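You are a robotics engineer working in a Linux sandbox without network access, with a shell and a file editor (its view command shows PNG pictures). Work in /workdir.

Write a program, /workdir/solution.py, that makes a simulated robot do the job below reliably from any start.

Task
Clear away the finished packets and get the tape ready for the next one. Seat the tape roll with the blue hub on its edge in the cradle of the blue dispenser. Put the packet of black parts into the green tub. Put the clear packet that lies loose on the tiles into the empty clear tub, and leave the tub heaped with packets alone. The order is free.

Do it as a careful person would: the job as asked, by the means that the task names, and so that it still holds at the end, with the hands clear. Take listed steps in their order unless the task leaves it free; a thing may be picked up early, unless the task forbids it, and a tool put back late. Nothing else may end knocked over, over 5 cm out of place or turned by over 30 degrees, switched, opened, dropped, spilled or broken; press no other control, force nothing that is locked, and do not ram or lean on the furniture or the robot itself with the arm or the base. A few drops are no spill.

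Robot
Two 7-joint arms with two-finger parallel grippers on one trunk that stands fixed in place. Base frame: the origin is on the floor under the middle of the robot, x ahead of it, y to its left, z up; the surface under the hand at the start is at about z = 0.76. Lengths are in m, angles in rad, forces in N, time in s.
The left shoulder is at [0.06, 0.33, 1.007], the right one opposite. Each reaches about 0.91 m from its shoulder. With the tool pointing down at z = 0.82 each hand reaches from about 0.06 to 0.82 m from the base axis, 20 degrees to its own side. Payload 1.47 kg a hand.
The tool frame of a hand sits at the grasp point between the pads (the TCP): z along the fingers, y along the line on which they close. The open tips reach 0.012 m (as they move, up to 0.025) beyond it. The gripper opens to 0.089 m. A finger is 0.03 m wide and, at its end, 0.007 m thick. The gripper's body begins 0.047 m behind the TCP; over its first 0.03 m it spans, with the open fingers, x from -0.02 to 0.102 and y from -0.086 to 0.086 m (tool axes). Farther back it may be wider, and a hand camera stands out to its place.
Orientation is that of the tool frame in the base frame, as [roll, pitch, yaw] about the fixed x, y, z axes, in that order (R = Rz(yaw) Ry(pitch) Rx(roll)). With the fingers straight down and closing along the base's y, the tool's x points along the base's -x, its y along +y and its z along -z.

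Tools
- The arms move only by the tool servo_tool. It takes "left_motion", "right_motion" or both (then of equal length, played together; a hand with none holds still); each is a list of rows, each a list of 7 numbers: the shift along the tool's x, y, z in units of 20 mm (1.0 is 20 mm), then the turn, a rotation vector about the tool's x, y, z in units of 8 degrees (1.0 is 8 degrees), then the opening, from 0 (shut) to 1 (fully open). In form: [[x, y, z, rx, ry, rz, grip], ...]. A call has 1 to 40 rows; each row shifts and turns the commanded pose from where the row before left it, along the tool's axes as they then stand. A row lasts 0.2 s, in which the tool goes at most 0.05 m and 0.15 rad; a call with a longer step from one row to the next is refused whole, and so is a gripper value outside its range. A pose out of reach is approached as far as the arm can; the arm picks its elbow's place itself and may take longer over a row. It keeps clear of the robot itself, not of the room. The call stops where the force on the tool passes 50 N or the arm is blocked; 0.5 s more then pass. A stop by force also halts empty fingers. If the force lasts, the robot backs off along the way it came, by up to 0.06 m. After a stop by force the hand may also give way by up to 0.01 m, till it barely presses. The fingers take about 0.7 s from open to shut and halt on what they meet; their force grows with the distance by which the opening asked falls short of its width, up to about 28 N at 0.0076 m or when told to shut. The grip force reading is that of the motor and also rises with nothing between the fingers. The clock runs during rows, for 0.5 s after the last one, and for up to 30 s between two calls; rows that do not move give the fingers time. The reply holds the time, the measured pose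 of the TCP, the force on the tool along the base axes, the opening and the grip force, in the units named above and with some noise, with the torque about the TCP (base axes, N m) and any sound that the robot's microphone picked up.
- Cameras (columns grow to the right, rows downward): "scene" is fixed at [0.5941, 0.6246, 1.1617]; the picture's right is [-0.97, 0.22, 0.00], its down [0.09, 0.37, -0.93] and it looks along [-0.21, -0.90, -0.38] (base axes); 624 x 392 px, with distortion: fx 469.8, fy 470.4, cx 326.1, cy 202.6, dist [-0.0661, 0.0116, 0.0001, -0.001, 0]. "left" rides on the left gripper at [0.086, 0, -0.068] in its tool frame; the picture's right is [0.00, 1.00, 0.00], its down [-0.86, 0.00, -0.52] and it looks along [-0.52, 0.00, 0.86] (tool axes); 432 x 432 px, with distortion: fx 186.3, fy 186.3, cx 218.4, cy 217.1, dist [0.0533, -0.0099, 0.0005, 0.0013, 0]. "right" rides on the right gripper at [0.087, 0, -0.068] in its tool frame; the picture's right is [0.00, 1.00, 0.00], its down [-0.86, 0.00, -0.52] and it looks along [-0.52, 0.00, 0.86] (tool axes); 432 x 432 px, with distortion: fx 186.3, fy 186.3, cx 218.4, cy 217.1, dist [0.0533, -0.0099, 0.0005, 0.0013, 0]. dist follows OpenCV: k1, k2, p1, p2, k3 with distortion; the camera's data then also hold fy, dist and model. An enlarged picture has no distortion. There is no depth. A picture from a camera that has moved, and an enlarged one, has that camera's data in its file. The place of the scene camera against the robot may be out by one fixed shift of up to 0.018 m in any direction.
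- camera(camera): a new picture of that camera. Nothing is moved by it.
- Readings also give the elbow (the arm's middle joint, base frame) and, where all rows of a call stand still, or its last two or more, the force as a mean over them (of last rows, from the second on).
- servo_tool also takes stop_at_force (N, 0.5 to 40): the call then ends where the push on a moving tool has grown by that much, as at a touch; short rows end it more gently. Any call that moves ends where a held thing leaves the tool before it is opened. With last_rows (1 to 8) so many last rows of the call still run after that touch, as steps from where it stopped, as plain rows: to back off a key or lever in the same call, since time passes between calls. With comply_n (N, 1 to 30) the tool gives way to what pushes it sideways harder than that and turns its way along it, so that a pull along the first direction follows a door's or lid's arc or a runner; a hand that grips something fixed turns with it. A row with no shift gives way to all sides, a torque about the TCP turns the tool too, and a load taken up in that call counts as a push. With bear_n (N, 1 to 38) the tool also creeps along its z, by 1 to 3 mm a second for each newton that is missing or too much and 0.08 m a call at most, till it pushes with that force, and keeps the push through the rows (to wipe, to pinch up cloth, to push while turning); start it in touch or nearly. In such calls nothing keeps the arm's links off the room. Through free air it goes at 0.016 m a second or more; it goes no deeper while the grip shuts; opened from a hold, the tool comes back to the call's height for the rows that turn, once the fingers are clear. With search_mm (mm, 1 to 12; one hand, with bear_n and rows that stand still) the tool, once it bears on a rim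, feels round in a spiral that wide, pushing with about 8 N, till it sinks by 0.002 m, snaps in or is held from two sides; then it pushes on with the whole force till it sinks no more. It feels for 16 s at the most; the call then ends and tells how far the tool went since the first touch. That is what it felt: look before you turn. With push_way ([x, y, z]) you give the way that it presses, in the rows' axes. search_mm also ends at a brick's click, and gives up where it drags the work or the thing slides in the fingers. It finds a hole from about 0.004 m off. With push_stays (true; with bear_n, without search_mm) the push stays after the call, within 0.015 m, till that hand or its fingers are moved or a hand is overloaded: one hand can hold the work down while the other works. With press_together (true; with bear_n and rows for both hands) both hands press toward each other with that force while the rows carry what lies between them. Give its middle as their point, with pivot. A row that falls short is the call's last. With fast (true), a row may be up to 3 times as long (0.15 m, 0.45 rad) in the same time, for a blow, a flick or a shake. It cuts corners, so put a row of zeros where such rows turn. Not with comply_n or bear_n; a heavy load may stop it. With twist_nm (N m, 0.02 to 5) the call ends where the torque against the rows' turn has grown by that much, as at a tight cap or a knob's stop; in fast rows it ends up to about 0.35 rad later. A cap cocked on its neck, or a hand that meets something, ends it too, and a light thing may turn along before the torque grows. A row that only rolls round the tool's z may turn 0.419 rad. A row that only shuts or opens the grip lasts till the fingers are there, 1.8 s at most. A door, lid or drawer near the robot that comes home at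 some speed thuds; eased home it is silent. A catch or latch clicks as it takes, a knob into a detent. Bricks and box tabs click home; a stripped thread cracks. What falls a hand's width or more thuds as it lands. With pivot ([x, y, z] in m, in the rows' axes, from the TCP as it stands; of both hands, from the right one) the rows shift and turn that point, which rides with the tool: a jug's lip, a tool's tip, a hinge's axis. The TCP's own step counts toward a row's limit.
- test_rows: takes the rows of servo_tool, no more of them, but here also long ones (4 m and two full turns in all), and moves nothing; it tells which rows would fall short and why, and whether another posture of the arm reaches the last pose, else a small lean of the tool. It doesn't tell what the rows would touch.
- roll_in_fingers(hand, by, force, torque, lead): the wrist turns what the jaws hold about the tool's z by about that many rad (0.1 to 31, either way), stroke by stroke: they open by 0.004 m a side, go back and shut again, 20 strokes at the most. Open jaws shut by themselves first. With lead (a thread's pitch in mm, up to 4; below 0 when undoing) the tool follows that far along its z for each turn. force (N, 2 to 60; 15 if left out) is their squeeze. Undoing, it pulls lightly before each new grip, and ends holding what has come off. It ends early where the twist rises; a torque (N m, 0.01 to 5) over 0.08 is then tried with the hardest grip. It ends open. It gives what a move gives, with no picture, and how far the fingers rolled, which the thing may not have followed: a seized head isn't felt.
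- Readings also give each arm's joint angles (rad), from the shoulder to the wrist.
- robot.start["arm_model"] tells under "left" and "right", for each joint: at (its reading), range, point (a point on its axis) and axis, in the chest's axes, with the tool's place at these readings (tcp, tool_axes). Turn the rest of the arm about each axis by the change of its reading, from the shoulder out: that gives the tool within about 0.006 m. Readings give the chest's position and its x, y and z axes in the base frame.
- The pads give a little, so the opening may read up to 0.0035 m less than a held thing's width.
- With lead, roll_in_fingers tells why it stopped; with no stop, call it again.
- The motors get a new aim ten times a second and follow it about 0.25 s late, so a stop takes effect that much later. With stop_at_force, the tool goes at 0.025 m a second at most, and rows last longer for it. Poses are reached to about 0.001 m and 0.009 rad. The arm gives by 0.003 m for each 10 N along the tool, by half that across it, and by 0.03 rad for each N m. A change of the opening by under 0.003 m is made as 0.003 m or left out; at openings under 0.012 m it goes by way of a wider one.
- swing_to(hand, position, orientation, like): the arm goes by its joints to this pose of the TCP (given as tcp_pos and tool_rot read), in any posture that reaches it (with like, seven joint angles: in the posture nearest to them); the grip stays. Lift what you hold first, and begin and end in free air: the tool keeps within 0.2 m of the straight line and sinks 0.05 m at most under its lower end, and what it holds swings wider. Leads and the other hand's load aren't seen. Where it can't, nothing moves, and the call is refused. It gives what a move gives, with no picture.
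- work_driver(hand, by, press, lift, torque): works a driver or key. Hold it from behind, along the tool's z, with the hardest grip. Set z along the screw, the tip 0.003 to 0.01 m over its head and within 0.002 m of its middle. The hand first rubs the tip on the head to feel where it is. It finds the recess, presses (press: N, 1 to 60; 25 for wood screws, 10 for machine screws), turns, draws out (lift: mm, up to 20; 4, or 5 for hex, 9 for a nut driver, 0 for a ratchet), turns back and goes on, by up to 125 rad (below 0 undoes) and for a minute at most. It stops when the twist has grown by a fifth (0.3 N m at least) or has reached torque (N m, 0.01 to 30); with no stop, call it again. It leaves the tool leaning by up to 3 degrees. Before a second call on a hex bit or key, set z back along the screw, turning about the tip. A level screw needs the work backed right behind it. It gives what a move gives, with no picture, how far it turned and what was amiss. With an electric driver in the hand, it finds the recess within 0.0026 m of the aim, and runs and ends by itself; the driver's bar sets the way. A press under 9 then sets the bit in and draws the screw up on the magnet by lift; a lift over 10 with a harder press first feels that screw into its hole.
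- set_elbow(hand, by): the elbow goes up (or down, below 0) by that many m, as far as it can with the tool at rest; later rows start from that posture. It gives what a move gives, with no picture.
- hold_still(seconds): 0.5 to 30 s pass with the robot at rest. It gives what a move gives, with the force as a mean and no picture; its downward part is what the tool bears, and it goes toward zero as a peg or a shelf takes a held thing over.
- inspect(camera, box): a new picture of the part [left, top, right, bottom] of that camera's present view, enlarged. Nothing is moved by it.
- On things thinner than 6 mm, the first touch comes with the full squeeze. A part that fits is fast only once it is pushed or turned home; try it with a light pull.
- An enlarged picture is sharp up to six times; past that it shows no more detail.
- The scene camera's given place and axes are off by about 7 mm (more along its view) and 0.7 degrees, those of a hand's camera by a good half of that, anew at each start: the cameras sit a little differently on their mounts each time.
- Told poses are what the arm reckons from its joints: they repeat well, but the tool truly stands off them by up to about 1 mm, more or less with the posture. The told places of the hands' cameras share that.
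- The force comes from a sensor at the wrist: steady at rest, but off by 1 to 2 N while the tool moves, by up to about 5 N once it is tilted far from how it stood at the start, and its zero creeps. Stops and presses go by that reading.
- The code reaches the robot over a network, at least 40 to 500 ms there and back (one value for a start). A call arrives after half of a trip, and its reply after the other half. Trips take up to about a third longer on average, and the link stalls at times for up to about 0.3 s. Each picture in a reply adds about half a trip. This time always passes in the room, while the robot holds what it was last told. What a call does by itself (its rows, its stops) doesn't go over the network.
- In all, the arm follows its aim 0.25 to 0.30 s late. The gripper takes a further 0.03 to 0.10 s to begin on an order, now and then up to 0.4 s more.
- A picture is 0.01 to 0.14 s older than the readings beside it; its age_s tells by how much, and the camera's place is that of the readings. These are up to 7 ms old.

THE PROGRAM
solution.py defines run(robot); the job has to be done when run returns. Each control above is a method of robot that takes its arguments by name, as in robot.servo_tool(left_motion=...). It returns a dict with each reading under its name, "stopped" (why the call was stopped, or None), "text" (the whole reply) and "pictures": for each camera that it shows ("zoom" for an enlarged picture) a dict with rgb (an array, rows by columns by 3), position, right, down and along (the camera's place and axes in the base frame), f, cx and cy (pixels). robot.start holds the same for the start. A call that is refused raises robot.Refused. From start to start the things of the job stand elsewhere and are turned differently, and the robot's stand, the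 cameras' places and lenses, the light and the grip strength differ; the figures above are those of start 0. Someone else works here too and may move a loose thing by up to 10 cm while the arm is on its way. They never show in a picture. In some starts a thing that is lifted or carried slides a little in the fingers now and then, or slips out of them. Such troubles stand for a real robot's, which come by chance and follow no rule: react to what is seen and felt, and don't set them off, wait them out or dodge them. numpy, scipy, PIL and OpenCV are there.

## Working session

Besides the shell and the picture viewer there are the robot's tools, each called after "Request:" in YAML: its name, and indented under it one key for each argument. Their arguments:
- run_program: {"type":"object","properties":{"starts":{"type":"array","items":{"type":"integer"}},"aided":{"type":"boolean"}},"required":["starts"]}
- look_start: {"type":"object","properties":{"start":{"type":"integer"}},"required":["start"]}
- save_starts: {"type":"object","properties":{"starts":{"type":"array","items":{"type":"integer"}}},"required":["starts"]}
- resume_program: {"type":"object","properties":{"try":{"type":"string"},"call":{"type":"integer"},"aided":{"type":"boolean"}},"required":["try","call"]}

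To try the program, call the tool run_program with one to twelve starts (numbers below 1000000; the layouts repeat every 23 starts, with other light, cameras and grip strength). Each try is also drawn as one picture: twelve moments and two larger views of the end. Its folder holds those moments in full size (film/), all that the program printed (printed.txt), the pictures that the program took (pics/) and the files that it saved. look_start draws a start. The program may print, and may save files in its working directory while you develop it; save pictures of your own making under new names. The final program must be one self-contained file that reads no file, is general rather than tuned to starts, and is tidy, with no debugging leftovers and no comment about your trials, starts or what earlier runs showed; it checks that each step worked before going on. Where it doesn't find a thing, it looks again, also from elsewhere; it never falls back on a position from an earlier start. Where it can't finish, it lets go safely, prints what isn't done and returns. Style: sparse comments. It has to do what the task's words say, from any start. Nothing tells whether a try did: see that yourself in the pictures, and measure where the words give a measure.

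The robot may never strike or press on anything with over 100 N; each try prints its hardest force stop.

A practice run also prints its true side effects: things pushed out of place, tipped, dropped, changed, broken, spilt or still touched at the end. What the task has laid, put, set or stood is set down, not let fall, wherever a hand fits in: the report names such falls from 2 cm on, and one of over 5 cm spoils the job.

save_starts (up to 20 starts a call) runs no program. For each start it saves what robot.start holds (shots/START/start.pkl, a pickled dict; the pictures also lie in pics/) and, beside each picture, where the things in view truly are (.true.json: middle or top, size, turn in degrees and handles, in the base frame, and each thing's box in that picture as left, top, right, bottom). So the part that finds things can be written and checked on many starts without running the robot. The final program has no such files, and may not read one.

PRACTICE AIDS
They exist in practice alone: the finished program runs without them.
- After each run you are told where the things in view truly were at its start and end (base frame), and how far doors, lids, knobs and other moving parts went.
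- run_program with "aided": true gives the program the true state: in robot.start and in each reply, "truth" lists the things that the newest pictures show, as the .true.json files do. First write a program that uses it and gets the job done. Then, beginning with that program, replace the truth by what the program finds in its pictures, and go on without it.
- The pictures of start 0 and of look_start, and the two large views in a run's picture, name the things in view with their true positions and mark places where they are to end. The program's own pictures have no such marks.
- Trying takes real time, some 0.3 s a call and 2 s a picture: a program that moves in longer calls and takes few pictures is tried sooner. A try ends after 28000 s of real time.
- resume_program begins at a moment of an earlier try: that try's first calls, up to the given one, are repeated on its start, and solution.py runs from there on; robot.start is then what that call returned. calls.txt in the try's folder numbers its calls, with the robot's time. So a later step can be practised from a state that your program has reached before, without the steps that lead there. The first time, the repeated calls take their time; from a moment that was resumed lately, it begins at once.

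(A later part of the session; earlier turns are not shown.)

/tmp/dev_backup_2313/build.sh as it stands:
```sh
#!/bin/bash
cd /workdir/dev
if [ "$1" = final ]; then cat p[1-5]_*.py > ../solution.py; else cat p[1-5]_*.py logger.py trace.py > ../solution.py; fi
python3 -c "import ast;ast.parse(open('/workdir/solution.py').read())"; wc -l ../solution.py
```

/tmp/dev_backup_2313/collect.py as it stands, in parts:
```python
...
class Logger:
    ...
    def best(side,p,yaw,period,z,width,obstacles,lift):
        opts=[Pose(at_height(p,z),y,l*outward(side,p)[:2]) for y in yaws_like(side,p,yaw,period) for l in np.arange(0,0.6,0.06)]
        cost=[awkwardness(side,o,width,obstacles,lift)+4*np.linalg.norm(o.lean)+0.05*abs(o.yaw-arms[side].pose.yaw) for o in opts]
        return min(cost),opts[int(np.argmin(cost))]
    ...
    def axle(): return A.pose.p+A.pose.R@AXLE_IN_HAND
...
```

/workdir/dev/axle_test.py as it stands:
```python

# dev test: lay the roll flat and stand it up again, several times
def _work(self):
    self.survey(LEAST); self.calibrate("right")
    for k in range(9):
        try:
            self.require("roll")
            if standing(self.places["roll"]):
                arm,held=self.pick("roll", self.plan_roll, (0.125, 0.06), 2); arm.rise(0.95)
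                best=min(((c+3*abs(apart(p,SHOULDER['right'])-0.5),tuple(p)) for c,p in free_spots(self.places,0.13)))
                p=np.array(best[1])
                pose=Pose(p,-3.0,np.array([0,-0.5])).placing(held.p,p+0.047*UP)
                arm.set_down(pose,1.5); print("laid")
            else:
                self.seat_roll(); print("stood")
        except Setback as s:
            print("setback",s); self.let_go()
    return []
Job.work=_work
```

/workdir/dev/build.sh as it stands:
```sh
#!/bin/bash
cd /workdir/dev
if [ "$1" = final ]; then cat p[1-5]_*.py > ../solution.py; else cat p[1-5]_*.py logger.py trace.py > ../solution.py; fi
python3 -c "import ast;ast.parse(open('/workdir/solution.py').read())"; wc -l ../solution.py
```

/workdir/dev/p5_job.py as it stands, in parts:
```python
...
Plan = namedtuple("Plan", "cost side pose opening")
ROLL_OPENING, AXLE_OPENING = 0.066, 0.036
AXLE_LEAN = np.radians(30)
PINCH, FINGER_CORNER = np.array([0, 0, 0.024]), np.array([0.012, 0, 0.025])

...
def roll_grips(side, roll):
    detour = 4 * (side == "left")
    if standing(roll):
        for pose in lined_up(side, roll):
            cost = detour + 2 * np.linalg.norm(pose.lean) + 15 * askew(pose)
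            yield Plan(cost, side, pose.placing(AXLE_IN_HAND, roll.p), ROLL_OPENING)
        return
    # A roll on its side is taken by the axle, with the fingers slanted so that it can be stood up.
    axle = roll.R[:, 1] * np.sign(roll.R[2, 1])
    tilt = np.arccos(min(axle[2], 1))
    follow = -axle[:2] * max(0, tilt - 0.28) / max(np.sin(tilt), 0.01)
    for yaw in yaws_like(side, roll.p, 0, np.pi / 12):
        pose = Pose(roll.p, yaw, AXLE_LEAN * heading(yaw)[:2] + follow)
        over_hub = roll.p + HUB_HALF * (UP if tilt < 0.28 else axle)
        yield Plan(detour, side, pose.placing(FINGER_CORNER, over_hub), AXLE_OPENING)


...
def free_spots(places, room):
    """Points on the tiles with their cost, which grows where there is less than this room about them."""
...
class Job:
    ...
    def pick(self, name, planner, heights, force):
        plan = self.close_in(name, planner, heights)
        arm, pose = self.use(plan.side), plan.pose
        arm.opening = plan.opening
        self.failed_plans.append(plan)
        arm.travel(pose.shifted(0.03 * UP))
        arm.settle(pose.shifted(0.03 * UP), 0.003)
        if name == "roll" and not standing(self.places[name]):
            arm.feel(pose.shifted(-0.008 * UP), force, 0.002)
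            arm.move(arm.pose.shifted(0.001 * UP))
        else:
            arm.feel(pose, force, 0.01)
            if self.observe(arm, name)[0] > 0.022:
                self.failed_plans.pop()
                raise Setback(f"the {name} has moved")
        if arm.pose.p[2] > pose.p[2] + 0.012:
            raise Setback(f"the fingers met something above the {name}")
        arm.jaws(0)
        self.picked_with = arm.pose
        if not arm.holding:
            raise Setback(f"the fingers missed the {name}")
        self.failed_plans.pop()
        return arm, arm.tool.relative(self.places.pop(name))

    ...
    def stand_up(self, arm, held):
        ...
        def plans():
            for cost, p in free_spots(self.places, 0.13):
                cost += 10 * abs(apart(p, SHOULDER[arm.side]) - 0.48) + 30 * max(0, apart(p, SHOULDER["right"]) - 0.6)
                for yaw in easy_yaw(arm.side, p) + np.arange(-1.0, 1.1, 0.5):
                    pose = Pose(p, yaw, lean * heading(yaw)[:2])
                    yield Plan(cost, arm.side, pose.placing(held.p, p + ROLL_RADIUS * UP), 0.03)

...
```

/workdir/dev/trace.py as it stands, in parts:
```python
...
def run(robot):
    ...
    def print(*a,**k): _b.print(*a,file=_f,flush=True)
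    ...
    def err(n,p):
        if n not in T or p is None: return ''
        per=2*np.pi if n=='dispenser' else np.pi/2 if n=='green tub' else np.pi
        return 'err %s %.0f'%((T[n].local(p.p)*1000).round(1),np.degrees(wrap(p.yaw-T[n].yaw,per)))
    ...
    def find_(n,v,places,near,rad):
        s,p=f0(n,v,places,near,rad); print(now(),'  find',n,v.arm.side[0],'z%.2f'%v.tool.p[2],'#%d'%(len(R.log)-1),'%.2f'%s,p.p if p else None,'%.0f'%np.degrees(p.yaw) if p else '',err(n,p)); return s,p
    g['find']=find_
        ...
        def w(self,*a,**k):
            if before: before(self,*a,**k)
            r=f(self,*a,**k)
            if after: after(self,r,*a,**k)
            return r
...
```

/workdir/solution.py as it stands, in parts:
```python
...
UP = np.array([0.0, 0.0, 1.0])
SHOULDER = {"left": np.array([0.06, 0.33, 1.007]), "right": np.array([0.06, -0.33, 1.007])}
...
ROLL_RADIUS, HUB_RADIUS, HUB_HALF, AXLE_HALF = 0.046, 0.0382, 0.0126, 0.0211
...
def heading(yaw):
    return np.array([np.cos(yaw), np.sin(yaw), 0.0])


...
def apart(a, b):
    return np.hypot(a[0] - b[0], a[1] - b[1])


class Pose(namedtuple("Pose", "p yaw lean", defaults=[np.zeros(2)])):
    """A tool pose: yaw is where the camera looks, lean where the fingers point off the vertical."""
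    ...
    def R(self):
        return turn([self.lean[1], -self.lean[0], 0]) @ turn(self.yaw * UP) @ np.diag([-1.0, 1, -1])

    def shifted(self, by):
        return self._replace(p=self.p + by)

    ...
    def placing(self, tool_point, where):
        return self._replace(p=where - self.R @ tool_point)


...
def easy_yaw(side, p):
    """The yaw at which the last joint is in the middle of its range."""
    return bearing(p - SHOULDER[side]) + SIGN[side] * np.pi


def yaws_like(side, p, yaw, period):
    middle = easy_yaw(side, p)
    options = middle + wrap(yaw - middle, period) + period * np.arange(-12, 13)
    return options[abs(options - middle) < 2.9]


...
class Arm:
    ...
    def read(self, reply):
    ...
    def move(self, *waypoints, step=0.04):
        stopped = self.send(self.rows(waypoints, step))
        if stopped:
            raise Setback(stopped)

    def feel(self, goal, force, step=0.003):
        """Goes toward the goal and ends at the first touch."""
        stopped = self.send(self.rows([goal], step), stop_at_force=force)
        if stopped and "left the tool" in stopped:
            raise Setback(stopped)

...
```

```bash
cd /workdir/dev && cp p5_job.py p5_job.bak && python3 - <<'EOF'
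def sub(path, old, new):
    s = open(path).read()
    assert s.count(old) == 1, (path, old, s.count(old))
    open(path, "w").write(s.replace(old, new))
sub("p5_job.py", "AXLE_LEAN = np.radians(30)", "AXLE_LEAN = np.radians(22)")
sub("p5_job.py", "np.array([0.012, 0, 0.025])", "np.array([0.009, 0, 0.026])")
sub("p5_job.py", '''    tilt = np.arccos(min(axle[2], 1))
    follow = -axle[:2] * max(0, tilt - 0.28) / max(np.sin(tilt), 0.01)
    for yaw in yaws_like(side, roll.p, 0, np.pi / 12):
        pose = Pose(roll.p, yaw, AXLE_LEAN * heading(yaw)[:2] + follow)
        over_hub = roll.p + HUB_HALF * (UP if tilt < 0.28 else axle)
        yield Plan(detour, side, pose.placing(FINGER_CORNER, over_hub), AXLE_OPENING)
''', '''    for yaw in yaws_like(side, roll.p, 0, np.pi / 12):
        pose = Pose(roll.p, yaw, (AXLE_LEAN * heading(yaw) - axle)[:2])
        cost = detour + 0.4 * abs(yaw - easy_yaw(side, roll.p))
        yield Plan(cost, side, pose.placing(FINGER_CORNER, roll.p + HUB_HALF * axle), AXLE_OPENING)
''')
sub("p5_job.py", '''            arm.feel(pose.shifted(-0.008 * UP), force, 0.002)
            arm.move(arm.pose.shifted(0.001 * UP))
''', '''            arm.feel(pose.shifted(-0.008 * UP), force, 0.002)
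''')
sub("p5_job.py", '''                cost += 10 * abs(apart(p, SHOULDER[arm.side]) - 0.48) + 30 * max(0, apart(p, SHOULDER["right"]) - 0.6)
''', '''                cost += 3 * apart(p, arm.pose.p) + 10 * max(0, abs(apart(p, SHOULDER[arm.side]) - 0.5) - 0.04)
                cost += 30 * max(0, apart(p, SHOULDER["right"]) - 0.6)
''')
sub("trace.py", "if p else '',err(n,p))", "if p else '',err(n,p),p.R[:,1]*np.sign(p.R[2,1]) if p and n=='roll' else '')")
sub("axle_test.py", '''                best=min(((c+3*abs(apart(p,SHOULDER['right'])-0.5),tuple(p)) for c,p in free_spots(self.places,0.13)))
                p=np.array(best[1])
                pose=Pose(p,-3.0,np.array([0,-0.5])).placing(held.p,p+0.047*UP)
''', '''                best=min(((c+np.random.rand()+10*max(0,apart(p,SHOULDER['right'])-0.55),tuple(p)) for c,p in free_spots(self.places,0.14)))
                p=np.array(best[1]); yaw=np.random.uniform(-4.7,-1.5)
                pose=Pose(p,yaw,0.5*np.random.choice([-1,1])*heading(yaw+np.pi/2)[:2]).placing(held.p,p+0.047*UP)
''')
EOF
./build.sh && cat axle_test.py >> ../solution.py
cat > axle_stats.py <<'EOF'
import sys,glob,re,collections
for run in sys.argv[1:]:
    c=collections.Counter()
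    for f in sorted(glob.glob(f'/workdir/runs/{run}_*/trace.txt')):
        kind=None; phase=None; out=[]
        for l in open(f):
            if 'PLAN roll' in l: kind='axle' if 'op 0.036' in l else 'face'; phase='pick'
            elif kind and 'JAWS 0.000' in l: phase='rise'; w=l.split()[-1]
            elif kind and 'STANDUP' in l: phase='carry'
            elif kind and 'PRINT' in l and 'MOVED' not in l:
                res='ok' if ('laid' in l or 'stood' in l) else 'miss' if 'missed' in l else ('lost_'+(phase if kind=='axle' else 'x')) if 'left the tool' in l else l.strip()[12:50]
                c[kind,res]+=1; out.append(kind[0]+':'+res+'('+w[-2:]+')'); kind=None
        print(f.split('/')[-2],' '.join(out))
    print(sorted(c.items()))
EOF
python3 axle_stats.py 022
```

```text
1341 ../solution.py
022_start220 f:ok(48) a:ok(73) f:ok(48) a:ok(73) f:lost_x(48) f:lost_x(48) f:lost_x(48) f:lost_x(51) a:ok(67)
022_start221 f:lost_x(53) a:ok(67) f:ok(53) a:lost_carry(67) a:lost_rise(73) a:miss(00) a:miss(00) a:ok(67) f:ok(53)
022_start222 f:ok(52) a:lost_carry(63) a:lost_rise(63) a:ok(70) f:ok(48) a:ok(67) f:ok(48) a:ok(70) f:ok(48)
022_start223 f:ok(52) a:lost_carry(68) a:lost_carry(68) a:lost_carry(71) a:lost_rise(68) a:lost_carry(71) a:lost_rise(68) a:miss(00) a:miss(00)
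022_start224 f:ok(52) a:ok(68) f:ok(48) a:ok(68) f:ok(52) a:ok(68) f:ok(48) a:ok(72) f:ok(48)
022_start225 f:ok(50) a:lost_rise(66) a:lost_carry(66) f:lost_x(50) f:lost_x(50) f:ok(50) a:lost_carry(70) a:lost_rise(62) a:ok(66)
[(('axle', 'lost_carry'), 8), (('axle', 'lost_rise'), 6), (('axle', 'miss'), 4), (('axle', 'ok'), 13), (('face', 'lost_x'), 7), (('face', 'ok'), 16)]
```

Request:
run_program:
  starts: [220,221,222,223,224,225,226,227]
  aided: true

```text
start 220: the program ran to its end; ended at 365 s after 200 calls; force stops 0; side effects: none; picture: runs/023_start220/film.png
truly, at the start (base frame, m): tape roll middle [0.544, -0.247, 0.806], turned -7.0 degrees; tape dispenser cradle top [0.68, -0.12, 0.772], turned -90.0 degrees; sleeve packet middle [0.379, -0.133, 0.774], turned 75.0 degrees; green tub middle [0.314, 0.049, 0.787], turned 157.0 degrees; clear tab packet middle [0.523, 0.017, 0.769], turned 98.0 degrees; clear five-packet tub middle [0.56, 0.201, 0.775], turned 9.0 degrees; tape strip middle [0.68, -0.202, 0.836], turned -90.0 degrees; blue tape dispenser middle [0.68, -0.152, 0.798], turned -90.0 degrees; brown tab packet middle [0.737, 0.215, 0.795], turned -83.0 degrees; brown tab packet middle [0.745, 0.223, 0.77], turned 91.0 degrees; brown tab packet middle [0.756, 0.222, 0.782], turned -87.0 degrees
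truly, at the end (base frame, m): tape roll middle [0.426, -0.458, 0.781], turned -45.0 degrees; tape dispenser cradle top [0.68, -0.12, 0.772], turned -90.0 degrees; sleeve packet middle [0.379, -0.133, 0.774], turned 75.0 degrees; green tub middle [0.314, 0.049, 0.787], turned 157.0 degrees; clear tab packet middle [0.523, 0.017, 0.769], turned 98.0 degrees; clear five-packet tub middle [0.56, 0.201, 0.775], turned 9.0 degrees; tape strip middle [0.68, -0.202, 0.836], turned -90.0 degrees; carton flap middle [0.788, -0.509, 0.762], turned to -0.1 degrees (shut 0.0, open 80.0); blue tape dispenser middle [0.68, -0.152, 0.798], turned -90.0 degrees
truly, parts that move: carton flap turns from 0 (shut) to 80 (open) degrees: -0.1 at the start, -0.1 to -0.1 on the way, -0.1 at the end
 48.5 setback stopped in row 6 (right hand): the held thing left the tool; the commanded pose is now the measured one
 50.2 MOVED roll [ 0.543 -0.267  0.807] [ 0.535 -0.336  0.781] at see roll
 98.1 stood
119.4 setback stopped in row 5 (right hand): the held thing left the tool; the commanded pose is now the measured one
162.4 MOVED roll [ 0.411 -0.443  0.801] [ 0.421 -0.481  0.781] at see roll
163.8 laid
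219.6 setback stopped in row 3 (right hand): the held thing left the tool; the commanded pose is now the measured one
271.3 stood
289.7 setback stopped in row 5 (right hand): the held thing left the tool; the commanded pose is now the measured one
343.1 stood
362.8 setback stopped in row 6 (right hand): the held thing left the tool; the commanded pose is now the measured one
364.5 Done: both packets are in their tubs and the roll is seated.
364.5 END cpu 17

start 221: the program ran to its end; ended at 402 s after 223 calls; force stops 0; side effects: none; picture: runs/023_start221/film.png
truly, at the start (base frame, m): tape roll middle [0.63, -0.055, 0.806], turned -151.0 degrees; tape dispenser cradle top [0.73, -0.12, 0.772], turned -90.0 degrees; sleeve packet middle [0.425, -0.185, 0.774], turned 0.0 degrees; green tub middle [0.375, 0.203, 0.787], turned 101.0 degrees; clear tab packet middle [0.594, 0.033, 0.769], turned 1.0 degrees; clear five-packet tub middle [0.631, 0.177, 0.775], turned -57.0 degrees; blue tape dispenser middle [0.73, -0.152, 0.798], turned -90.0 degrees
truly, at the end (base frame, m): tape roll middle [0.357, -0.843, 0.806], turned 69.0 degrees; tape dispenser cradle top [0.73, -0.12, 0.772], turned -90.0 degrees; sleeve packet middle [0.425, -0.185, 0.774], turned 0.0 degrees; green tub middle [0.375, 0.203, 0.787], turned 101.0 degrees; clear tab packet middle [0.594, 0.033, 0.769], turned 1.0 degrees; clear five-packet tub middle [0.631, 0.177, 0.775], turned -57.0 degrees; tape strip middle [0.73, -0.202, 0.836], turned -90.0 degrees; blue tape dispenser middle [0.73, -0.152, 0.798], turned -90.0 degrees; half-packed bag middle [0.974, -0.167, 0.912], its own corners [[1.031, -0.218, 0.911], [1.035, -0.119, 0.914], [0.92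, -0.115, 0.911], [0.917, -0.215, 0.912]], 100% lying open; white work box middle [1.018, -0.184, 0.835], turned -94.0 degrees; small plastic bag middle [0.957, 0.069, 0.761], its own corners [[0.997, 0.127, 0.762], [0.936, 0.137, 0.761], [0.917, 0.013, 0.76], [0.979, 0.004, 0.76]], 100% lying open; brown tab packet middle [0.787, 0.215, 0.795], turned -83.0 degrees; brown tab packet middle [0.806, 0.222, 0.782], turned -87.0 degrees; brown tab packet middle [0.795, 0.223, 0.77], turned 91.0 degrees; carton flap middle [0.838, -0.509, 0.762], turned to -0.1 degrees (shut 0.0, open 80.0); clear eight-packet tub middle [0.848, 0.224, 0.775], turned -89.0 degrees
truly, parts that move: carton flap turns from 0 (shut) to 80 (open) degrees: -0.1 at the start, -0.1 to -0.1 on the way, -0.1 at the end
 58.7 MOVED roll [ 0.596 -0.375  0.801] [ 0.63  -0.35   0.781] at see roll
 60.0 laid
109.7 stood
137.2 MOVED roll [ 0.413 -0.445  0.801] [ 0.434 -0.473  0.781] at see roll
138.6 laid
184.5 stood
193.4 MOVED roll [ 0.406 -0.715  0.806] [ 0.357 -0.843  0.806] at survey
193.4 setback the roll is not where it was
248.2 setback the roll is nowhere to be seen
300.6 setback the roll is nowhere to be seen
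350.4 setback the roll is nowhere to be seen
401.3 setback the roll is nowhere to be seen
401.3 Done: both packets are in their tubs and the roll is seated.
401.3 END cpu 14

start 222: the program ran to its end; ended at 419 s after 209 calls; force stops 0; side effects: none; picture: runs/023_start222/film.png
truly, at the start (base frame, m): tape roll middle [0.539, -0.106, 0.806], turned 151.0 degrees; tape dispenser cradle top [0.68, -0.17, 0.772], turned -90.0 degrees; sleeve packet middle [0.265, -0.35, 0.774], turned -1.0 degrees; green tub middle [0.357, -0.046, 0.787], turned 8.0 degrees; clear tab packet middle [0.692, -0.037, 0.769], turned 3.0 degrees; clear five-packet tub middle [0.616, 0.117, 0.775], turned -89.0 degrees
truly, at the end (base frame, m): tape roll middle [0.468, -0.433, 0.781], turned -161.0 degrees; tape dispenser cradle top [0.68, -0.17, 0.772], turned -90.0 degrees; sleeve packet middle [0.283, -0.32, 0.772]; green tub middle [0.357, -0.046, 0.787], turned 8.0 degrees; clear tab packet middle [0.692, -0.037, 0.769], turned 3.0 degrees; clear five-packet tub middle [0.616, 0.117, 0.775], turned -89.0 degrees; blue tape dispenser middle [0.68, -0.202, 0.798], turned -90.0 degrees; carton flap middle [0.788, -0.559, 0.762], turned to -0.1 degrees (shut 0.0, open 80.0)
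truly, parts that move: carton flap turns from 0 (shut) to 80 (open) degrees: -0.1 at the start, -0.1 to -0.1 on the way, -0.1 at the end
 61.6 MOVED roll [ 0.504 -0.348  0.802] [ 0.539 -0.328  0.781] at see roll
 63.1 laid
113.0 stood
153.4 laid
200.9 stood
237.0 MOVED roll [ 0.536 -0.438  0.802] [ 0.575 -0.42   0.781] at see roll
238.4 laid
292.3 stood
323.2 MOVED roll [ 0.585 -0.445  0.801] [ 0.55  -0.469  0.781] at see roll
324.6 laid
379.6 stood
419.0 laid
419.0 Done: both packets are in their tubs and the roll is seated.
419.0 END cpu 16

start 223: the program ran to its end; ended at 485 s after 265 calls; force stops 0; side effects: tape roll on the floor; picture: runs/023_start223/film.png
truly, at the start (base frame, m): tape roll middle [0.64, -0.256, 0.806], turned 173.0 degrees; tape dispenser cradle top [0.73, -0.12, 0.772], turned -90.0 degrees; sleeve packet middle [0.512, -0.267, 0.774], turned 155.0 degrees; green tub middle [0.367, 0.067, 0.787], turned 68.0 degrees; clear tab packet middle [0.622, 0.031, 0.769], turned -101.0 degrees; clear five-packet tub middle [0.601, 0.23, 0.775], turned 11.0 degrees
truly, at the end (base frame, m): tape dispenser cradle top [0.73, -0.12, 0.772], turned -90.0 degrees; sleeve packet middle [0.512, -0.272, 0.772]; green tub middle [0.367, 0.067, 0.787], turned 68.0 degrees; clear tab packet middle [0.622, 0.031, 0.769], turned -101.0 degrees; clear five-packet tub middle [0.601, 0.23, 0.775], turned 11.0 degrees; tape strip middle [0.73, -0.202, 0.836], turned -90.0 degrees; blue tape dispenser middle [0.73, -0.152, 0.798], turned -90.0 degrees; half-packed bag middle [0.974, -0.167, 0.912], its own corners [[1.031, -0.218, 0.911], [1.035, -0.119, 0.914], [0.92, -0.115, 0.911], [0.917, -0.215, 0.912]], 100%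 lying open; steel tab middle [0.977, -0.151, 0.911], turned -96.0 degrees; white work box middle [1.018, -0.184, 0.835], turned -94.0 degrees; steel disc middle [0.966, -0.011, 0.761], turned -90.0 degrees; small plastic bag middle [0.957, 0.069, 0.761], its own corners [[0.997, 0.127, 0.762], [0.936, 0.137, 0.761], [0.917, 0.013, 0.76], [0.979, 0.004, 0.76]], 100% lying open; brown tab packet middle [0.787, 0.215, 0.795], turned -83.0 degrees; brown tab packet middle [0.806, 0.222, 0.782], turned -87.0 degrees; brown tab packet middle [0.795, 0.223, 0.77], turned 91.0 degrees; carton flap middle [0.838, -0.509, 0.762], turned to -0.1 degrees (shut 0.0, open 80.0)
truly, parts that move: carton flap turns from 0 (shut) to 80 (open) degrees: -0.1 at the start, -0.1 to -0.1 on the way, -0.1 at the end
 63.5 MOVED roll [ 0.499 -0.494  0.801] [ 0.495 -0.453  0.782] at see roll
 64.8 laid
 98.3 setback stopped in row 6 (right hand): the held thing left the tool; the commanded pose is now the measured one
151.1 stood
159.6 MOVED roll [ 0.365 -0.87   0.806] [ 0.026 -1.447  0.021] at survey
159.6 setback the roll is not where it was
224.8 setback the roll is nowhere to be seen
289.0 setback the roll is nowhere to be seen
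352.0 setback the roll is nowhere to be seen
418.2 setback the roll is nowhere to be seen
484.1 setback the roll is nowhere to be seen
484.1 Done: both packets are in their tubs and the roll is seated.
484.1 END cpu 17

start 224: the program ran to its end; ended at 484 s after 287 calls; force stops 0; side effects: none; picture: runs/023_start224/film.png
truly, at the start (base frame, m): tape roll middle [0.664, -0.062, 0.806], turned -12.0 degrees; tape dispenser cradle top [0.73, -0.17, 0.772], turned -90.0 degrees; sleeve packet middle [0.526, -0.349, 0.774], turned -179.0 degrees; green tub middle [0.366, 0.142, 0.787], turned 99.0 degrees; clear tab packet middle [0.548, -0.038, 0.769], turned -106.0 degrees; clear five-packet tub middle [0.579, 0.178, 0.775], turned 101.0 degrees
truly, at the end (base frame, m): tape roll middle [0.415, -0.212, 0.781], turned 53.0 degrees; tape dispenser cradle top [0.73, -0.17, 0.772], turned -90.0 degrees; sleeve packet middle [0.526, -0.349, 0.774], turned -179.0 degrees; green tub middle [0.366, 0.142, 0.787], turned 99.0 degrees; clear tab packet middle [0.548, -0.038, 0.769], turned -106.0 degrees; clear five-packet tub middle [0.579, 0.178, 0.775], turned 101.0 degrees; tape strip middle [0.73, -0.252, 0.836], turned -90.0 degrees; blue tape dispenser middle [0.73, -0.202, 0.798], turned -90.0 degrees
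truly, parts that move: carton flap turns from 0 (shut) to 80 (open) degrees: -0.1 at the start, -0.1 to -0.1 on the way, -0.1 at the end
 55.4 MOVED roll [ 0.384 -0.203  0.802] [ 0.414 -0.221  0.781] at see roll
 56.5 laid
 93.1 setback the right hand falls short of its goal
142.3 setback the right hand falls short of its goal
199.8 setback the right hand falls short of its goal
255.2 setback the right hand falls short of its goal
307.7 setback the right hand falls short of its goal
360.8 setback the right hand falls short of its goal
416.1 setback the right hand falls short of its goal
469.7 setback the right hand falls short of its goal
483.9 Done: both packets are in their tubs and the roll is seated.
483.9 END cpu 21

start 225: the program ran to its end; ended at 371 s after 209 calls; force stops 0; side effects: none; picture: runs/023_start225/film.png
truly, at the start (base frame, m): tape roll middle [0.586, -0.305, 0.806], turned -120.0 degrees; tape dispenser cradle top [0.68, -0.17, 0.772], turned -90.0 degrees; sleeve packet middle [0.393, -0.352, 0.774], turned -146.0 degrees; green tub middle [0.301, 0.003, 0.787], turned 84.0 degrees; clear tab packet middle [0.561, -0.17, 0.769], turned -74.0 degrees; clear five-packet tub middle [0.589, 0.135, 0.775], turned -129.0 degrees; tape strip middle [0.68, -0.252, 0.836], turned -90.0 degrees; blue tape dispenser middle [0.68, -0.202, 0.798], turned -90.0 degrees; brown tab packet middle [0.737, 0.165, 0.795], turned -83.0 degrees; brown tab packet middle [0.745, 0.173, 0.77], turned 91.0 degrees; brown tab packet middle [0.756, 0.172, 0.782], turned -87.0 degrees; brown tab packet middle [0.798, 0.197, 0.791], turned -82.0 degrees
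truly, at the end (base frame, m): tape roll middle [0.558, -0.455, 0.781], turned -61.0 degrees; tape dispenser cradle top [0.68, -0.17, 0.772], turned -90.0 degrees; sleeve packet middle [0.393, -0.352, 0.774], turned -146.0 degrees; green tub middle [0.301, 0.003, 0.787], turned 84.0 degrees; clear tab packet middle [0.561, -0.17, 0.769], turned -74.0 degrees; clear five-packet tub middle [0.589, 0.135, 0.775], turned -129.0 degrees; tape strip middle [0.68, -0.252, 0.836], turned -90.0 degrees; carton flap middle [0.788, -0.559, 0.762], turned to -0.1 degrees (shut 0.0, open 80.0); blue tape dispenser middle [0.68, -0.202, 0.798], turned -90.0 degrees; brown carton middle [0.949, -0.574, 0.836], turned -90.0 degrees; half-packed bag middle [0.924, -0.217, 0.912], its own corners [[0.981, -0.268, 0.911], [0.985, -0.169, 0.914], [0.87, -0.165, 0.911], [0.867, -0.265, 0.912]], 100% lying open
truly, parts that move: carton flap turns from 0 (shut) to 80 (open) degrees: -0.1 at the start, -0.1 to -0.1 on the way, -0.1 at the end
 57.9 MOVED roll [ 0.596 -0.502  0.801] [ 0.633 -0.518  0.781] at see roll
 59.1 laid
107.7 stood
132.1 MOVED roll [ 0.586 -0.445  0.802] [ 0.561 -0.474  0.781] at see roll
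133.3 laid
180.0 stood
204.1 setback stopped in row 16 (right hand): the held thing left the tool; the commanded pose is now the measured one
256.1 stood
282.2 MOVED roll [ 0.591 -0.466  0.802] [ 0.596 -0.428  0.781] at see roll
283.4 laid
346.9 stood
368.4 setback stopped in row 32 (right hand): the held thing left the tool; the commanded pose is now the measured one
371.1 Done: both packets are in their tubs and the roll is seated.
371.1 END cpu 17

start 226: the program ran to its end; ended at 409 s after 207 calls; force stops 0; side effects: none; picture: runs/023_start226/film.png
truly, at the start (base frame, m): tape roll middle [0.556, -0.267, 0.806], turned 131.0 degrees; tape dispenser cradle top [0.73, -0.22, 0.772], turned -90.0 degrees; sleeve packet middle [0.357, -0.173, 0.774], turned 115.0 degrees; green tub middle [0.393, 0.108, 0.787], turned 124.0 degrees; clear tab packet middle [0.646, -0.087, 0.769], turned -95.0 degrees; clear five-packet tub middle [0.621, 0.138, 0.775], turned -79.0 degrees; brown tab packet middle [0.787, 0.115, 0.795], turned -83.0 degrees; brown tab packet middle [0.795, 0.123, 0.77], turned 91.0 degrees; brown tab packet middle [0.806, 0.122, 0.782], turned -87.0 degrees
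truly, at the end (base frame, m): tape roll middle [0.41, -0.437, 0.781], turned -104.0 degrees; tape dispenser cradle top [0.73, -0.22, 0.772], turned -90.0 degrees; sleeve packet middle [0.357, -0.173, 0.774], turned 115.0 degrees; green tub middle [0.393, 0.108, 0.787], turned 124.0 degrees; clear tab packet middle [0.646, -0.087, 0.769], turned -95.0 degrees; clear five-packet tub middle [0.621, 0.138, 0.775], turned -79.0 degrees; blue tape dispenser middle [0.73, -0.252, 0.798], turned -90.0 degrees
truly, parts that move: carton flap turns from 0 (shut) to 80 (open) degrees: -0.1 at the start, -0.1 to -0.1 on the way, -0.1 at the end
 58.5 MOVED roll [ 0.559 -0.295  0.802] [ 0.55  -0.335  0.781] at see roll
 59.9 laid
109.6 stood
140.4 MOVED roll [ 0.589 -0.446  0.802] [ 0.58  -0.485  0.781] at see roll
141.8 laid
198.5 stood
229.2 MOVED roll [ 0.501 -0.357  0.801] [ 0.496 -0.4    0.781] at see roll
230.5 laid
278.7 stood
314.7 MOVED roll [ 0.412 -0.385  0.802] [ 0.421 -0.418  0.781] at see roll
316.3 laid
368.5 stood
409.2 laid
409.2 Done: both packets are in their tubs and the roll is seated.
409.2 END cpu 16

start 227: the program ran to its end; ended at 391 s after 199 calls; force stops 0; side effects: none; picture: runs/023_start227/film.png
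truly, at the start (base frame, m): tape roll middle [0.555, -0.185, 0.806], turned 157.0 degrees; tape dispenser cradle top [0.73, -0.12, 0.772], turned -90.0 degrees; sleeve packet middle [0.405, -0.293, 0.774], turned 141.0 degrees; green tub middle [0.353, 0.2, 0.787], turned -173.0 degrees; clear tab packet middle [0.664, 0.035, 0.769], turned 143.0 degrees; clear five-packet tub middle [0.616, 0.231, 0.775], turned -113.0 degrees
truly, at the end (base frame, m): tape roll middle [0.469, -0.023, 0.806], turned 70.0 degrees; tape dispenser cradle top [0.73, -0.12, 0.772], turned -90.0 degrees; sleeve packet middle [0.405, -0.293, 0.774], turned 141.0 degrees; green tub middle [0.353, 0.2, 0.787], turned -173.0 degrees; clear tab packet middle [0.664, 0.035, 0.769], turned 143.0 degrees; clear five-packet tub middle [0.616, 0.231, 0.775], turned -113.0 degrees; blue tape dispenser middle [0.73, -0.152, 0.798], turned -90.0 degrees
truly, parts that move: carton flap turns from 0 (shut) to 80 (open) degrees: -0.1 at the start, -0.1 to -0.1 on the way, -0.1 at the end
 64.1 MOVED roll [ 0.497 -0.505  0.802] [ 0.482 -0.539  0.781] at see roll
 65.5 laid
 96.0 MOVED roll [ 0.481 -0.542  0.781] [ 0.525 -0.574  0.781] at see roll
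 98.0 setback the fingers missed the roll
134.8 stood
174.1 MOVED roll [ 0.409 -0.026  0.801] [ 0.399 -0.059  0.781] at see roll
175.5 laid
209.2 setback stopped in row 6 (right hand): the held thing left the tool; the commanded pose is now the measured one
263.2 stood
280.3 setback stopped in row 6 (right hand): the held thing left the tool; the commanded pose is now the measured one
332.4 setback stopped in row 2 (right hand): the arm was blocked (forearm on something outside); the commanded pose is now the measured one
390.6 stood
390.6 Done: both packets are in their tubs and the roll is seated.
390.6 END cpu 17
```

```bash
cd /workdir/dev && ./build.sh final; python3 axle_stats.py 023; cd ../runs; for s in 221 223; do echo == $s; grep -vE "find (disp|green|clear|black)|CAL" 023_start$s/trace.txt | awk '$1>100 && $1<200' | cut -c1-200; done
```

```text
1251 ../solution.py
023_start220 f:lost_x(48) a:ok(67) f:lost_x(51) f:ok(51) a:lost_carry(67) a:ok(73) f:lost_x(48) a:ok(73) f:lost_x(48)
023_start221 f:ok(48) a:ok(67) f:ok(48) a:ok(73)
023_start222 f:ok(48) a:ok(67) a:ok(67) a:ok(67) f:ok(52) a:ok(67) f:ok(52) a:ok(70) a:ok(70)
023_start223 f:ok(48) a:lost_rise(68) a:ok(68)
023_start224 f:ok(48) a:etback the right hand falls short of i(72) a:setback the right hand falls short of (68) a:setback the right hand falls short of (68) a:setback the right hand falls short of (68) a:setback the right hand falls short of (68) a:setback the right hand falls short of (68) a:setback the right hand falls short of (68) a:setback the right hand falls short of (68)
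023_start225 f:ok(54) a:ok(66) f:ok(54) a:ok(70) a:lost_rise(66) a:ok(66) f:ok(54) a:ok(66) f:lost_x(50)
023_start226 f:ok(49) a:ok(68) f:ok(49) a:ok(68) f:ok(53) a:ok(68) f:ok(53) a:ok(73) a:ok(68)
023_start227 f:ok(48) a:miss(00) a:ok(72) f:ok(52) a:lost_carry(67) a:ok(72) f:lost_x(48) a:setback stopped in row 2 (right hand):(67) a:ok(67)
[(('axle', 'etback the right hand falls short of i'), 1), (('axle', 'lost_carry'), 2), (('axle', 'lost_rise'), 2), (('axle', 'miss'), 1), (('axle', 'ok'), 24), (('axle', 'setback stopped in row 2 (right hand):'), 1), (('axle', 'setback the right hand falls short of '), 7), (('face', 'lost_x'), 6), (('face', 'ok'), 17)]
== 221
100.6     joints r [ 0.76  0.51 -0.33  2.18 -1.4   1.14  2.63] dev 1.56
104.1  FEEL short by 15.2 z 0.8036 [0.9, -0.1, 1.7]
104.9     joints r [ 0.78  0.61 -0.35  2.14 -1.4   1.1   2.69] dev 1.62
106.6  JAWS 0.029 w 0.0288
107.9     joints r [ 0.85  0.56 -0.3   2.17 -1.31  1.19  2.66] dev 1.51
109.7     joints r [ 0.87  0.3  -0.31  2.22 -1.3   1.29  2.47] dev 1.32
109.7 PRINT stood
111.0     joints r [ 0.87  0.27 -0.31  2.22 -1.3   1.3   2.45] dev 1.29
116.0     joints r [ 0.35  0.2  -0.43  1.8   0.09  1.17 -0.65] dev -0.06
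116.0   find roll r z0.98 #19 0.91 [ 0.588 -0.352  0.805] 30 err [-0.2  0.2 -0.7] 0 [-0.505  0.863  0.003]
117.7     joints r [ 0.33  0.25 -0.41  1.92  0.11  0.99 -0.66] dev -0.08
117.7   find roll r z0.91 #20 0.90 [ 0.588 -0.352  0.806] 30 err [ 0.1  0.2 -0.1] 0 [-0.505  0.863  0.003]
117.7  PLAN roll right c0.0 [ 0.581 -0.356  0.851] yaw -2.61 lean [0. 0.] op 0.066
119.2     joints r [ 0.32  0.29 -0.4   1.96  0.14  0.92 -0.68] dev -0.10
121.1  FEEL short by -0.8 z 0.8501 [0.1, 0.4, 0.0]
121.1   find roll r z0.85 #21 0.91 [ 0.588 -0.353  0.806] 30 err [0.5 0.4 0.4] 0 [-0.506  0.863  0.002]
123.2  JAWS 0.000 w 0.0248
125.1     joints r [ 0.36  0.2  -0.45  1.87  0.09  1.09 -0.64] dev -0.07
129.8     joints r [ 0.06  0.18 -0.58  2.1   0.33  1.36 -1.25] dev -0.33
133.5  FEEL short by 11.0 z 0.8418 [-0.3, 0.7, -0.9]
134.3     joints r [ 0.04  0.26 -0.56  2.13  0.37  1.28 -1.3 ] dev -0.38
136.0  JAWS 0.047 w 0.0473
137.2 PRINT MOVED roll [ 0.413 -0.445  0.801] [ 0.434 -0.473  0.781] at see roll
137.2     joints r [ 0.05  0.16 -0.57  2.09  0.3   1.39 -1.23] dev -0.30
138.6     joints r [ 0.05  0.12 -0.57  2.06  0.28  1.44 -1.2 ] dev -0.28
138.6 PRINT laid
140.4     joints r [ 0.05  0.03 -0.57  1.91  0.24  1.66 -1.12] dev -0.20
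142.0  SWING right [ 0.299 -0.58   1.08 ] yaw -2.58 [-0.614, -0.454, -0.152, 2.147, -0.061, 1.443, -1.306]
145.2  SWING left [0.42  0.001 1.08 ] yaw 1.40 [0.588, 0.031, 0.154, 1.679, -0.002, 1.428, -1.002]
148.5  SWING left [0.301 0.579 1.08 ] yaw 1.55 [-0.609, -0.456, -0.148, 2.149, -0.068, 1.442, -2.33]
150.8  SWING right [ 0.45 -0.38  1.08] yaw -1.40 [-0.126, -0.293, -0.003, 2.018, -0.002, 1.414, -1.871]
150.8   find roll l z1.08 #23 0.46 [ 0.728 -0.111  0.812] 89 err [ 127.9 -447.9   31.3] -36 [-0.985  0.026  0.173]
150.8   find roll r z1.08 #23 0.61 [ 0.432 -0.475  0.775] -15 err [-0.7  2.4 -5.6] 40 [0.095 0.355 0.93 ]
153.8     joints r [-0.22 -0.17 -0.2   2.24 -0.04  1.07 -2.14] dev 0.03
153.8   find roll r z0.96 #24 1.00 [ 0.434 -0.472  0.782] 13 err [ 0.8 -0.4  1.1] 68 [-0.053  0.238  0.97 ]
159.1     joints r [-0.22 -0.   -0.    2.09 -0.2   1.35  0.11] dev 0.19
159.1   find roll r z0.95 #25 0.97 [ 0.435 -0.473  0.782] 13 err [-0.6 -0.6  1.3] 68 [-0.053  0.231  0.972]
160.8     joints r [-0.22  0.08 -0.01  2.18 -0.22  1.17  0.14] dev 0.22
160.8   find roll r z0.88 #26 0.95 [ 0.434 -0.473  0.782] 12 err [-0.5 -0.2  1.3] 67 [-0.05   0.229  0.972]
160.8  PLAN roll right c0.0 [ 0.434 -0.465  0.821] yaw -3.40 lean [-0.32 -0.13] op 0.036
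162.4     joints r [-0.23  0.14 -0.01  2.2  -0.22  1.1   0.16] dev 0.24
166.8  FEEL short by 7.2 z 0.8206 [-0.1, 0.5, 0.3]
168.5  JAWS 0.000 w 0.0073
170.4     joints r [-0.22  0.05 -0.02  2.15 -0.21  1.22  0.12] dev 0.21
170.4 STANDUP
174.2     joints r [-0.98  0.64  0.67  2.92  0.04 -1.48 -0.39] dev -0.39
174.2  HELD [15.4  0.6 38. ] [-0.27  -0.028 -0.962] err [0.1 0.5 0.1] -6
176.2     joints r [-1.43  1.41  0.98  2.83 -0.2  -1.65 -1.2 ] dev -1.21
179.6  FEEL short by 15.5 z 0.8019 [1.1, -0.1, 1.3]
180.5     joints r [-1.38  1.47  0.85  2.76 -0.33 -1.66 -1.18] dev -1.19
182.2  JAWS 0.029 w 0.0288
183.4     joints r [-1.64  1.69  0.85  2.94 -0.45 -1.65 -1.53] dev -1.54
184.5     joints r [-1.68  1.72  0.96  2.99 -0.36 -1.65 -1.61] dev -1.61
184.5  SHORT right [ 0.416 -0.442  0.915] yaw -3.45 [ 1.237 -0.389] e 0.076 a 0.00 [-1.684, 1.723, 0.956, 2.988, -0.358, -1.651, -1.611]
184.5 PRINT stood
185.4     joints r [-1.68  1.72  0.96  2.99 -0.36 -1.65 -1.61] dev -1.61
185.4  SHORT right [ 0.416 -0.442  1.   ] yaw -3.45 [ 1.237 -0.39 ] e 0.161 a 0.00 [-1.684, 1.723, 0.956, 2.988, -0.36, -1.651, -1.611]
190.4  SWING right [ 0.415 -0.442  1.051] yaw -3.45 [-0.302, -0.361, -0.002, 2.161, 0.0, 1.342, 0.005]
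193.4 PRINT MOVED roll [ 0.406 -0.715  0.806] [ 0.357 -0.843  0.806] at survey
193.4     joints r [-0.17 -0.03 -0.16  2.05 -0.01  1.12 -1.56] dev 0.00
193.4   find roll r z0.98 #28 0.00 [ 0.5   -0.47   0.806] 71 err [399.5   0.2   0. ] 2 [-0.  0.  0.]
193.4   find roll r z0.98 #29 0.00 [ 0.5   -0.47   0.806] 71 err [399.5   0.2   0. ] 2 [-0.  0.  0.]
193.4 PRINT setback the roll is not where it was
195.2     joints r [-0.16 -0.04 -0.16  2.   -0.01  1.19 -1.55] dev 0.01
196.5  SWING right [ 0.299 -0.58   1.08 ] yaw -1.91 [-0.586, -0.457, -0.171, 2.147, -0.075, 1.443, -1.963]
199.1  SWING left [0.621 0.181 1.02 ] yaw 0.00 [-0.183, 0.412, 0.572, 1.417, -0.222, 1.375, -2.745]
== 223
100.1  JAWS 0.030 w 0.0299
101.4     joints r [-0.03  0.26 -0.13  1.81 -0.16  1.43  0.14] dev 0.14
102.8     joints r [-0.03  0.21 -0.13  1.67 -0.17  1.62  0.11] dev 0.11
104.5  SWING right [ 0.3   -0.58   1.081] yaw -3.40 [-0.56, -0.457, -0.188, 2.143, -0.084, 1.449, -0.463]
107.7  SWING left [0.42  0.001 1.08 ] yaw 1.40 [0.609, 0.033, 0.133, 1.677, -0.002, 1.433, -1.002]
111.3  SWING left [0.301 0.58  1.08 ] yaw 1.55 [-0.611, -0.454, -0.148, 2.149, -0.068, 1.44, -2.33]
113.8  SWING right [ 0.451 -0.38   1.081] yaw -1.40 [-0.012, -0.291, -0.096, 2.014, -0.03, 1.415, -1.84]
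113.8   find roll l z1.08 #19 0.50 [ 0.727 -0.112  0.816] 87 err [-271.2 -301.5   35.2] 79 [-0.963  0.045  0.267]
113.8   find roll r z1.08 #19 0.65 [ 0.502 -0.45   0.774] 13 err [-1.7  2.6 -6.6] 5 [-0.073  0.314  0.946]
116.4     joints r [-0.09  0.02 -0.23  2.04  0.    1.09 -2.07] dev -0.00
116.4   find roll r z0.96 #20 0.93 [ 0.5   -0.448  0.781] -33 err [-0.4 -0.4  0.4] -41 [0.126 0.196 0.972]
122.2     joints r [ 0.1   0.39 -0.31  1.6  -0.08  1.63  0.07] dev 0.04
122.2   find roll r z0.95 #21 0.94 [ 0.5   -0.447  0.781] -41 err [-0.5 -0.4  0.3] -49 [0.157 0.182 0.971]
124.0     joints r [ 0.09  0.49 -0.3   1.65 -0.05  1.52  0.06] dev 0.05
124.0   find roll r z0.88 #22 0.90 [ 0.501 -0.447  0.782] -40 err [-0.7 -0.4  0.7] -48 [0.155 0.182 0.971]
124.0  PLAN roll right c0.0 [ 0.508 -0.441  0.821] yaw -3.40 lean [-0.526 -0.083] op 0.036
125.8     joints r [ 0.08  0.53 -0.29  1.68 -0.04  1.45  0.06] dev 0.04
130.1  FEEL short by 7.7 z 0.8202 [-2.5, -0.3, 1.6]
131.8  JAWS 0.000 w 0.0068
133.8     joints r [ 0.08  0.46 -0.29  1.63 -0.05  1.57  0.06] dev 0.04
133.8 STANDUP
135.2     joints r [ 0.08  0.43 -0.3   1.56 -0.06  1.66  0.05] dev 0.03
140.4     joints r [-1.05  0.63  0.7   2.9   0.06 -1.45 -0.39] dev -0.40
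140.4  HELD [12.6  0.1 39.7] [-0.347  0.006 -0.938] err [ 0.3 -0.2 -0.1] 3
142.4     joints r [-1.01  0.8   0.61  2.84 -0.02 -1.57 -0.47] dev -0.46
145.9  FEEL short by 15.1 z 0.8081 [2.9, -2.3, 1.0]
146.9     joints r [-1.    0.99  0.58  2.76 -0.08 -1.66 -0.56] dev -0.56
148.7  JAWS 0.029 w 0.0287
150.2     joints r [-1.68  1.63  1.01  2.95 -0.2  -1.65 -1.5 ] dev -1.50
151.1     joints r [-1.7   1.65  1.05  2.96 -0.17 -1.65 -1.53] dev -1.53
151.1  SHORT right [ 0.417 -0.468  0.915] yaw -3.51 [ 1.138 -0.44 ] e 0.081 a 0.00 [-1.696, 1.648, 1.054, 2.964, -0.168, -1.651, -1.527]
151.1 PRINT stood
152.1     joints r [-1.7   1.65  1.05  2.96 -0.17 -1.65 -1.53] dev -1.53
152.1  SHORT right [ 0.418 -0.469  1.   ] yaw -3.51 [ 1.138 -0.44 ] e 0.166 a 0.00 [-1.695, 1.648, 1.052, 2.964, -0.169, -1.651, -1.527]
156.5  SWING right [ 0.418 -0.469  1.05 ] yaw -3.51 [-0.405, -0.325, 0.031, 2.133, 0.009, 1.333, -0.012]
159.6 PRINT MOVED roll [ 0.365 -0.87   0.806] [ 0.026 -1.447  0.021] at survey
159.6  SOUND heard: thud, thud
159.6     joints r [-0.49  0.    0.14  2.01  0.    1.13  1.59] dev -0.00
159.6   find roll r z0.98 #24 0.00 [ 0.5   -0.5    0.806] 69 err [814.9 686.1 785. ] 46 [-0.  0.  0.]
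159.6   find roll r z0.98 #25 0.01 [ 0.729 -0.119  0.818] -270 err [1079.5 1052.3  797. ] 72 [-1.    -0.006  0.001]
159.6 PRINT setback the roll is not where it was
161.8     joints r [-0.49 -0.01  0.14  1.96  0.    1.19  1.58] dev -0.00
163.3  SWING right [ 0.3  -0.58  1.08] yaw -5.08 [-0.956, -0.452, 0.115, 2.149, 0.054, 1.442, 1.077]
165.2  SWING left [0.621 0.178 1.019] yaw -0.00 [-0.182, 0.421, 0.588, 1.408, -0.237, 1.384, -2.735]
167.5  SWING left [0.3  0.58 1.08] yaw 1.55 [-0.616, -0.452, -0.15, 2.145, -0.059, 1.445, -2.339]
172.5  SWING right [ 0.64 -0.2   1.02] yaw -0.30 [-0.044, 0.442, 0.358, 1.33, -0.154, 1.396, -2.536]
172.5   find roll l z1.02 #27 0.79 [ 0.763 -0.162  0.779] -49 err [ 618.6 1349.2  758.2] -44 [0.325 0.279 0.904]
172.5   find roll r z1.02 #27 0.23 [ 0.735 -0.121  0.824] -265 err [ 587.  1387.9  803.2] -80 [-0.996 -0.08   0.035]
175.4     joints r [ 0.09  0.92  0.31  0.72 -0.24  1.53 -2.55] dev 0.08
175.4   find roll r z0.96 #28 0.14 [ 0.732 -0.125  0.819] -269 err [ 584.6 1383.2  798.4] -84 [0.992 0.017 0.123]
175.4   find roll r z0.96 #29 0.13 [ 0.734 -0.12   0.823] -257 err [ 586.3 1388.5  801.5] -72 [-0.937 -0.224  0.268]
178.6     joints r [ 0.09  0.85  0.32  0.72 -0.24  1.59 -2.55] dev 0.08
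181.9  SWING right [ 0.301 -0.58   1.079] yaw -1.55 [-0.607, -0.45, -0.152, 2.145, -0.066, 1.443, -2.33]
184.2  SWING left [0.451 0.119 1.11 ] yaw 0.10 [0.445, -0.11, 0.045, 1.752, 0.007, 1.497, -2.552]
186.8  SWING left [0.3   0.581 1.08 ] yaw 1.55 [-0.609, -0.452, -0.152, 2.145, -0.068, 1.443, -2.328]
189.4  SWING right [ 0.45  -0.251  1.11 ] yaw -0.10 [0.201, -0.265, -0.002, 1.908, 0.002, 1.496, -2.841]
189.4   find roll l z1.11 #31 0.79 [ 0.811 -0.283  0.748] -229 err [ 676.8 1232.3  727.4] -44 [-0.308 -0.267  0.913]
189.4   find roll r z1.11 #31 0.10 [ 0.737 -0.13   0.823] -264 err [ 590.2 1378.8  801.9] -79 [0.96  0.108 0.26 ]
192.8     joints r [ 0.07  0.91 -0.05  0.71  0.04  1.52 -2.83] dev -0.01
192.8   find roll r z0.96 #32 0.01 [ 0.812 -0.291  0.751] -231 err [ 678.9 1224.8  729.9] -46 [-0.312 -0.256  0.915]
192.8   find roll r z0.96 #33 0.00 [ 0.811 -0.283  0.748] -229 err [ 676.8 1232.3  727.4] -44 [-0.308 -0.267  0.913]
195.8     joints r [ 0.07  0.83 -0.04  0.73  0.03  1.58 -2.83] dev -0.01
198.3  SWING right [ 0.299 -0.58   1.08 ] yaw -1.54 [-0.614, -0.454, -0.148, 2.147, -0.065, 1.445, -2.335]
```

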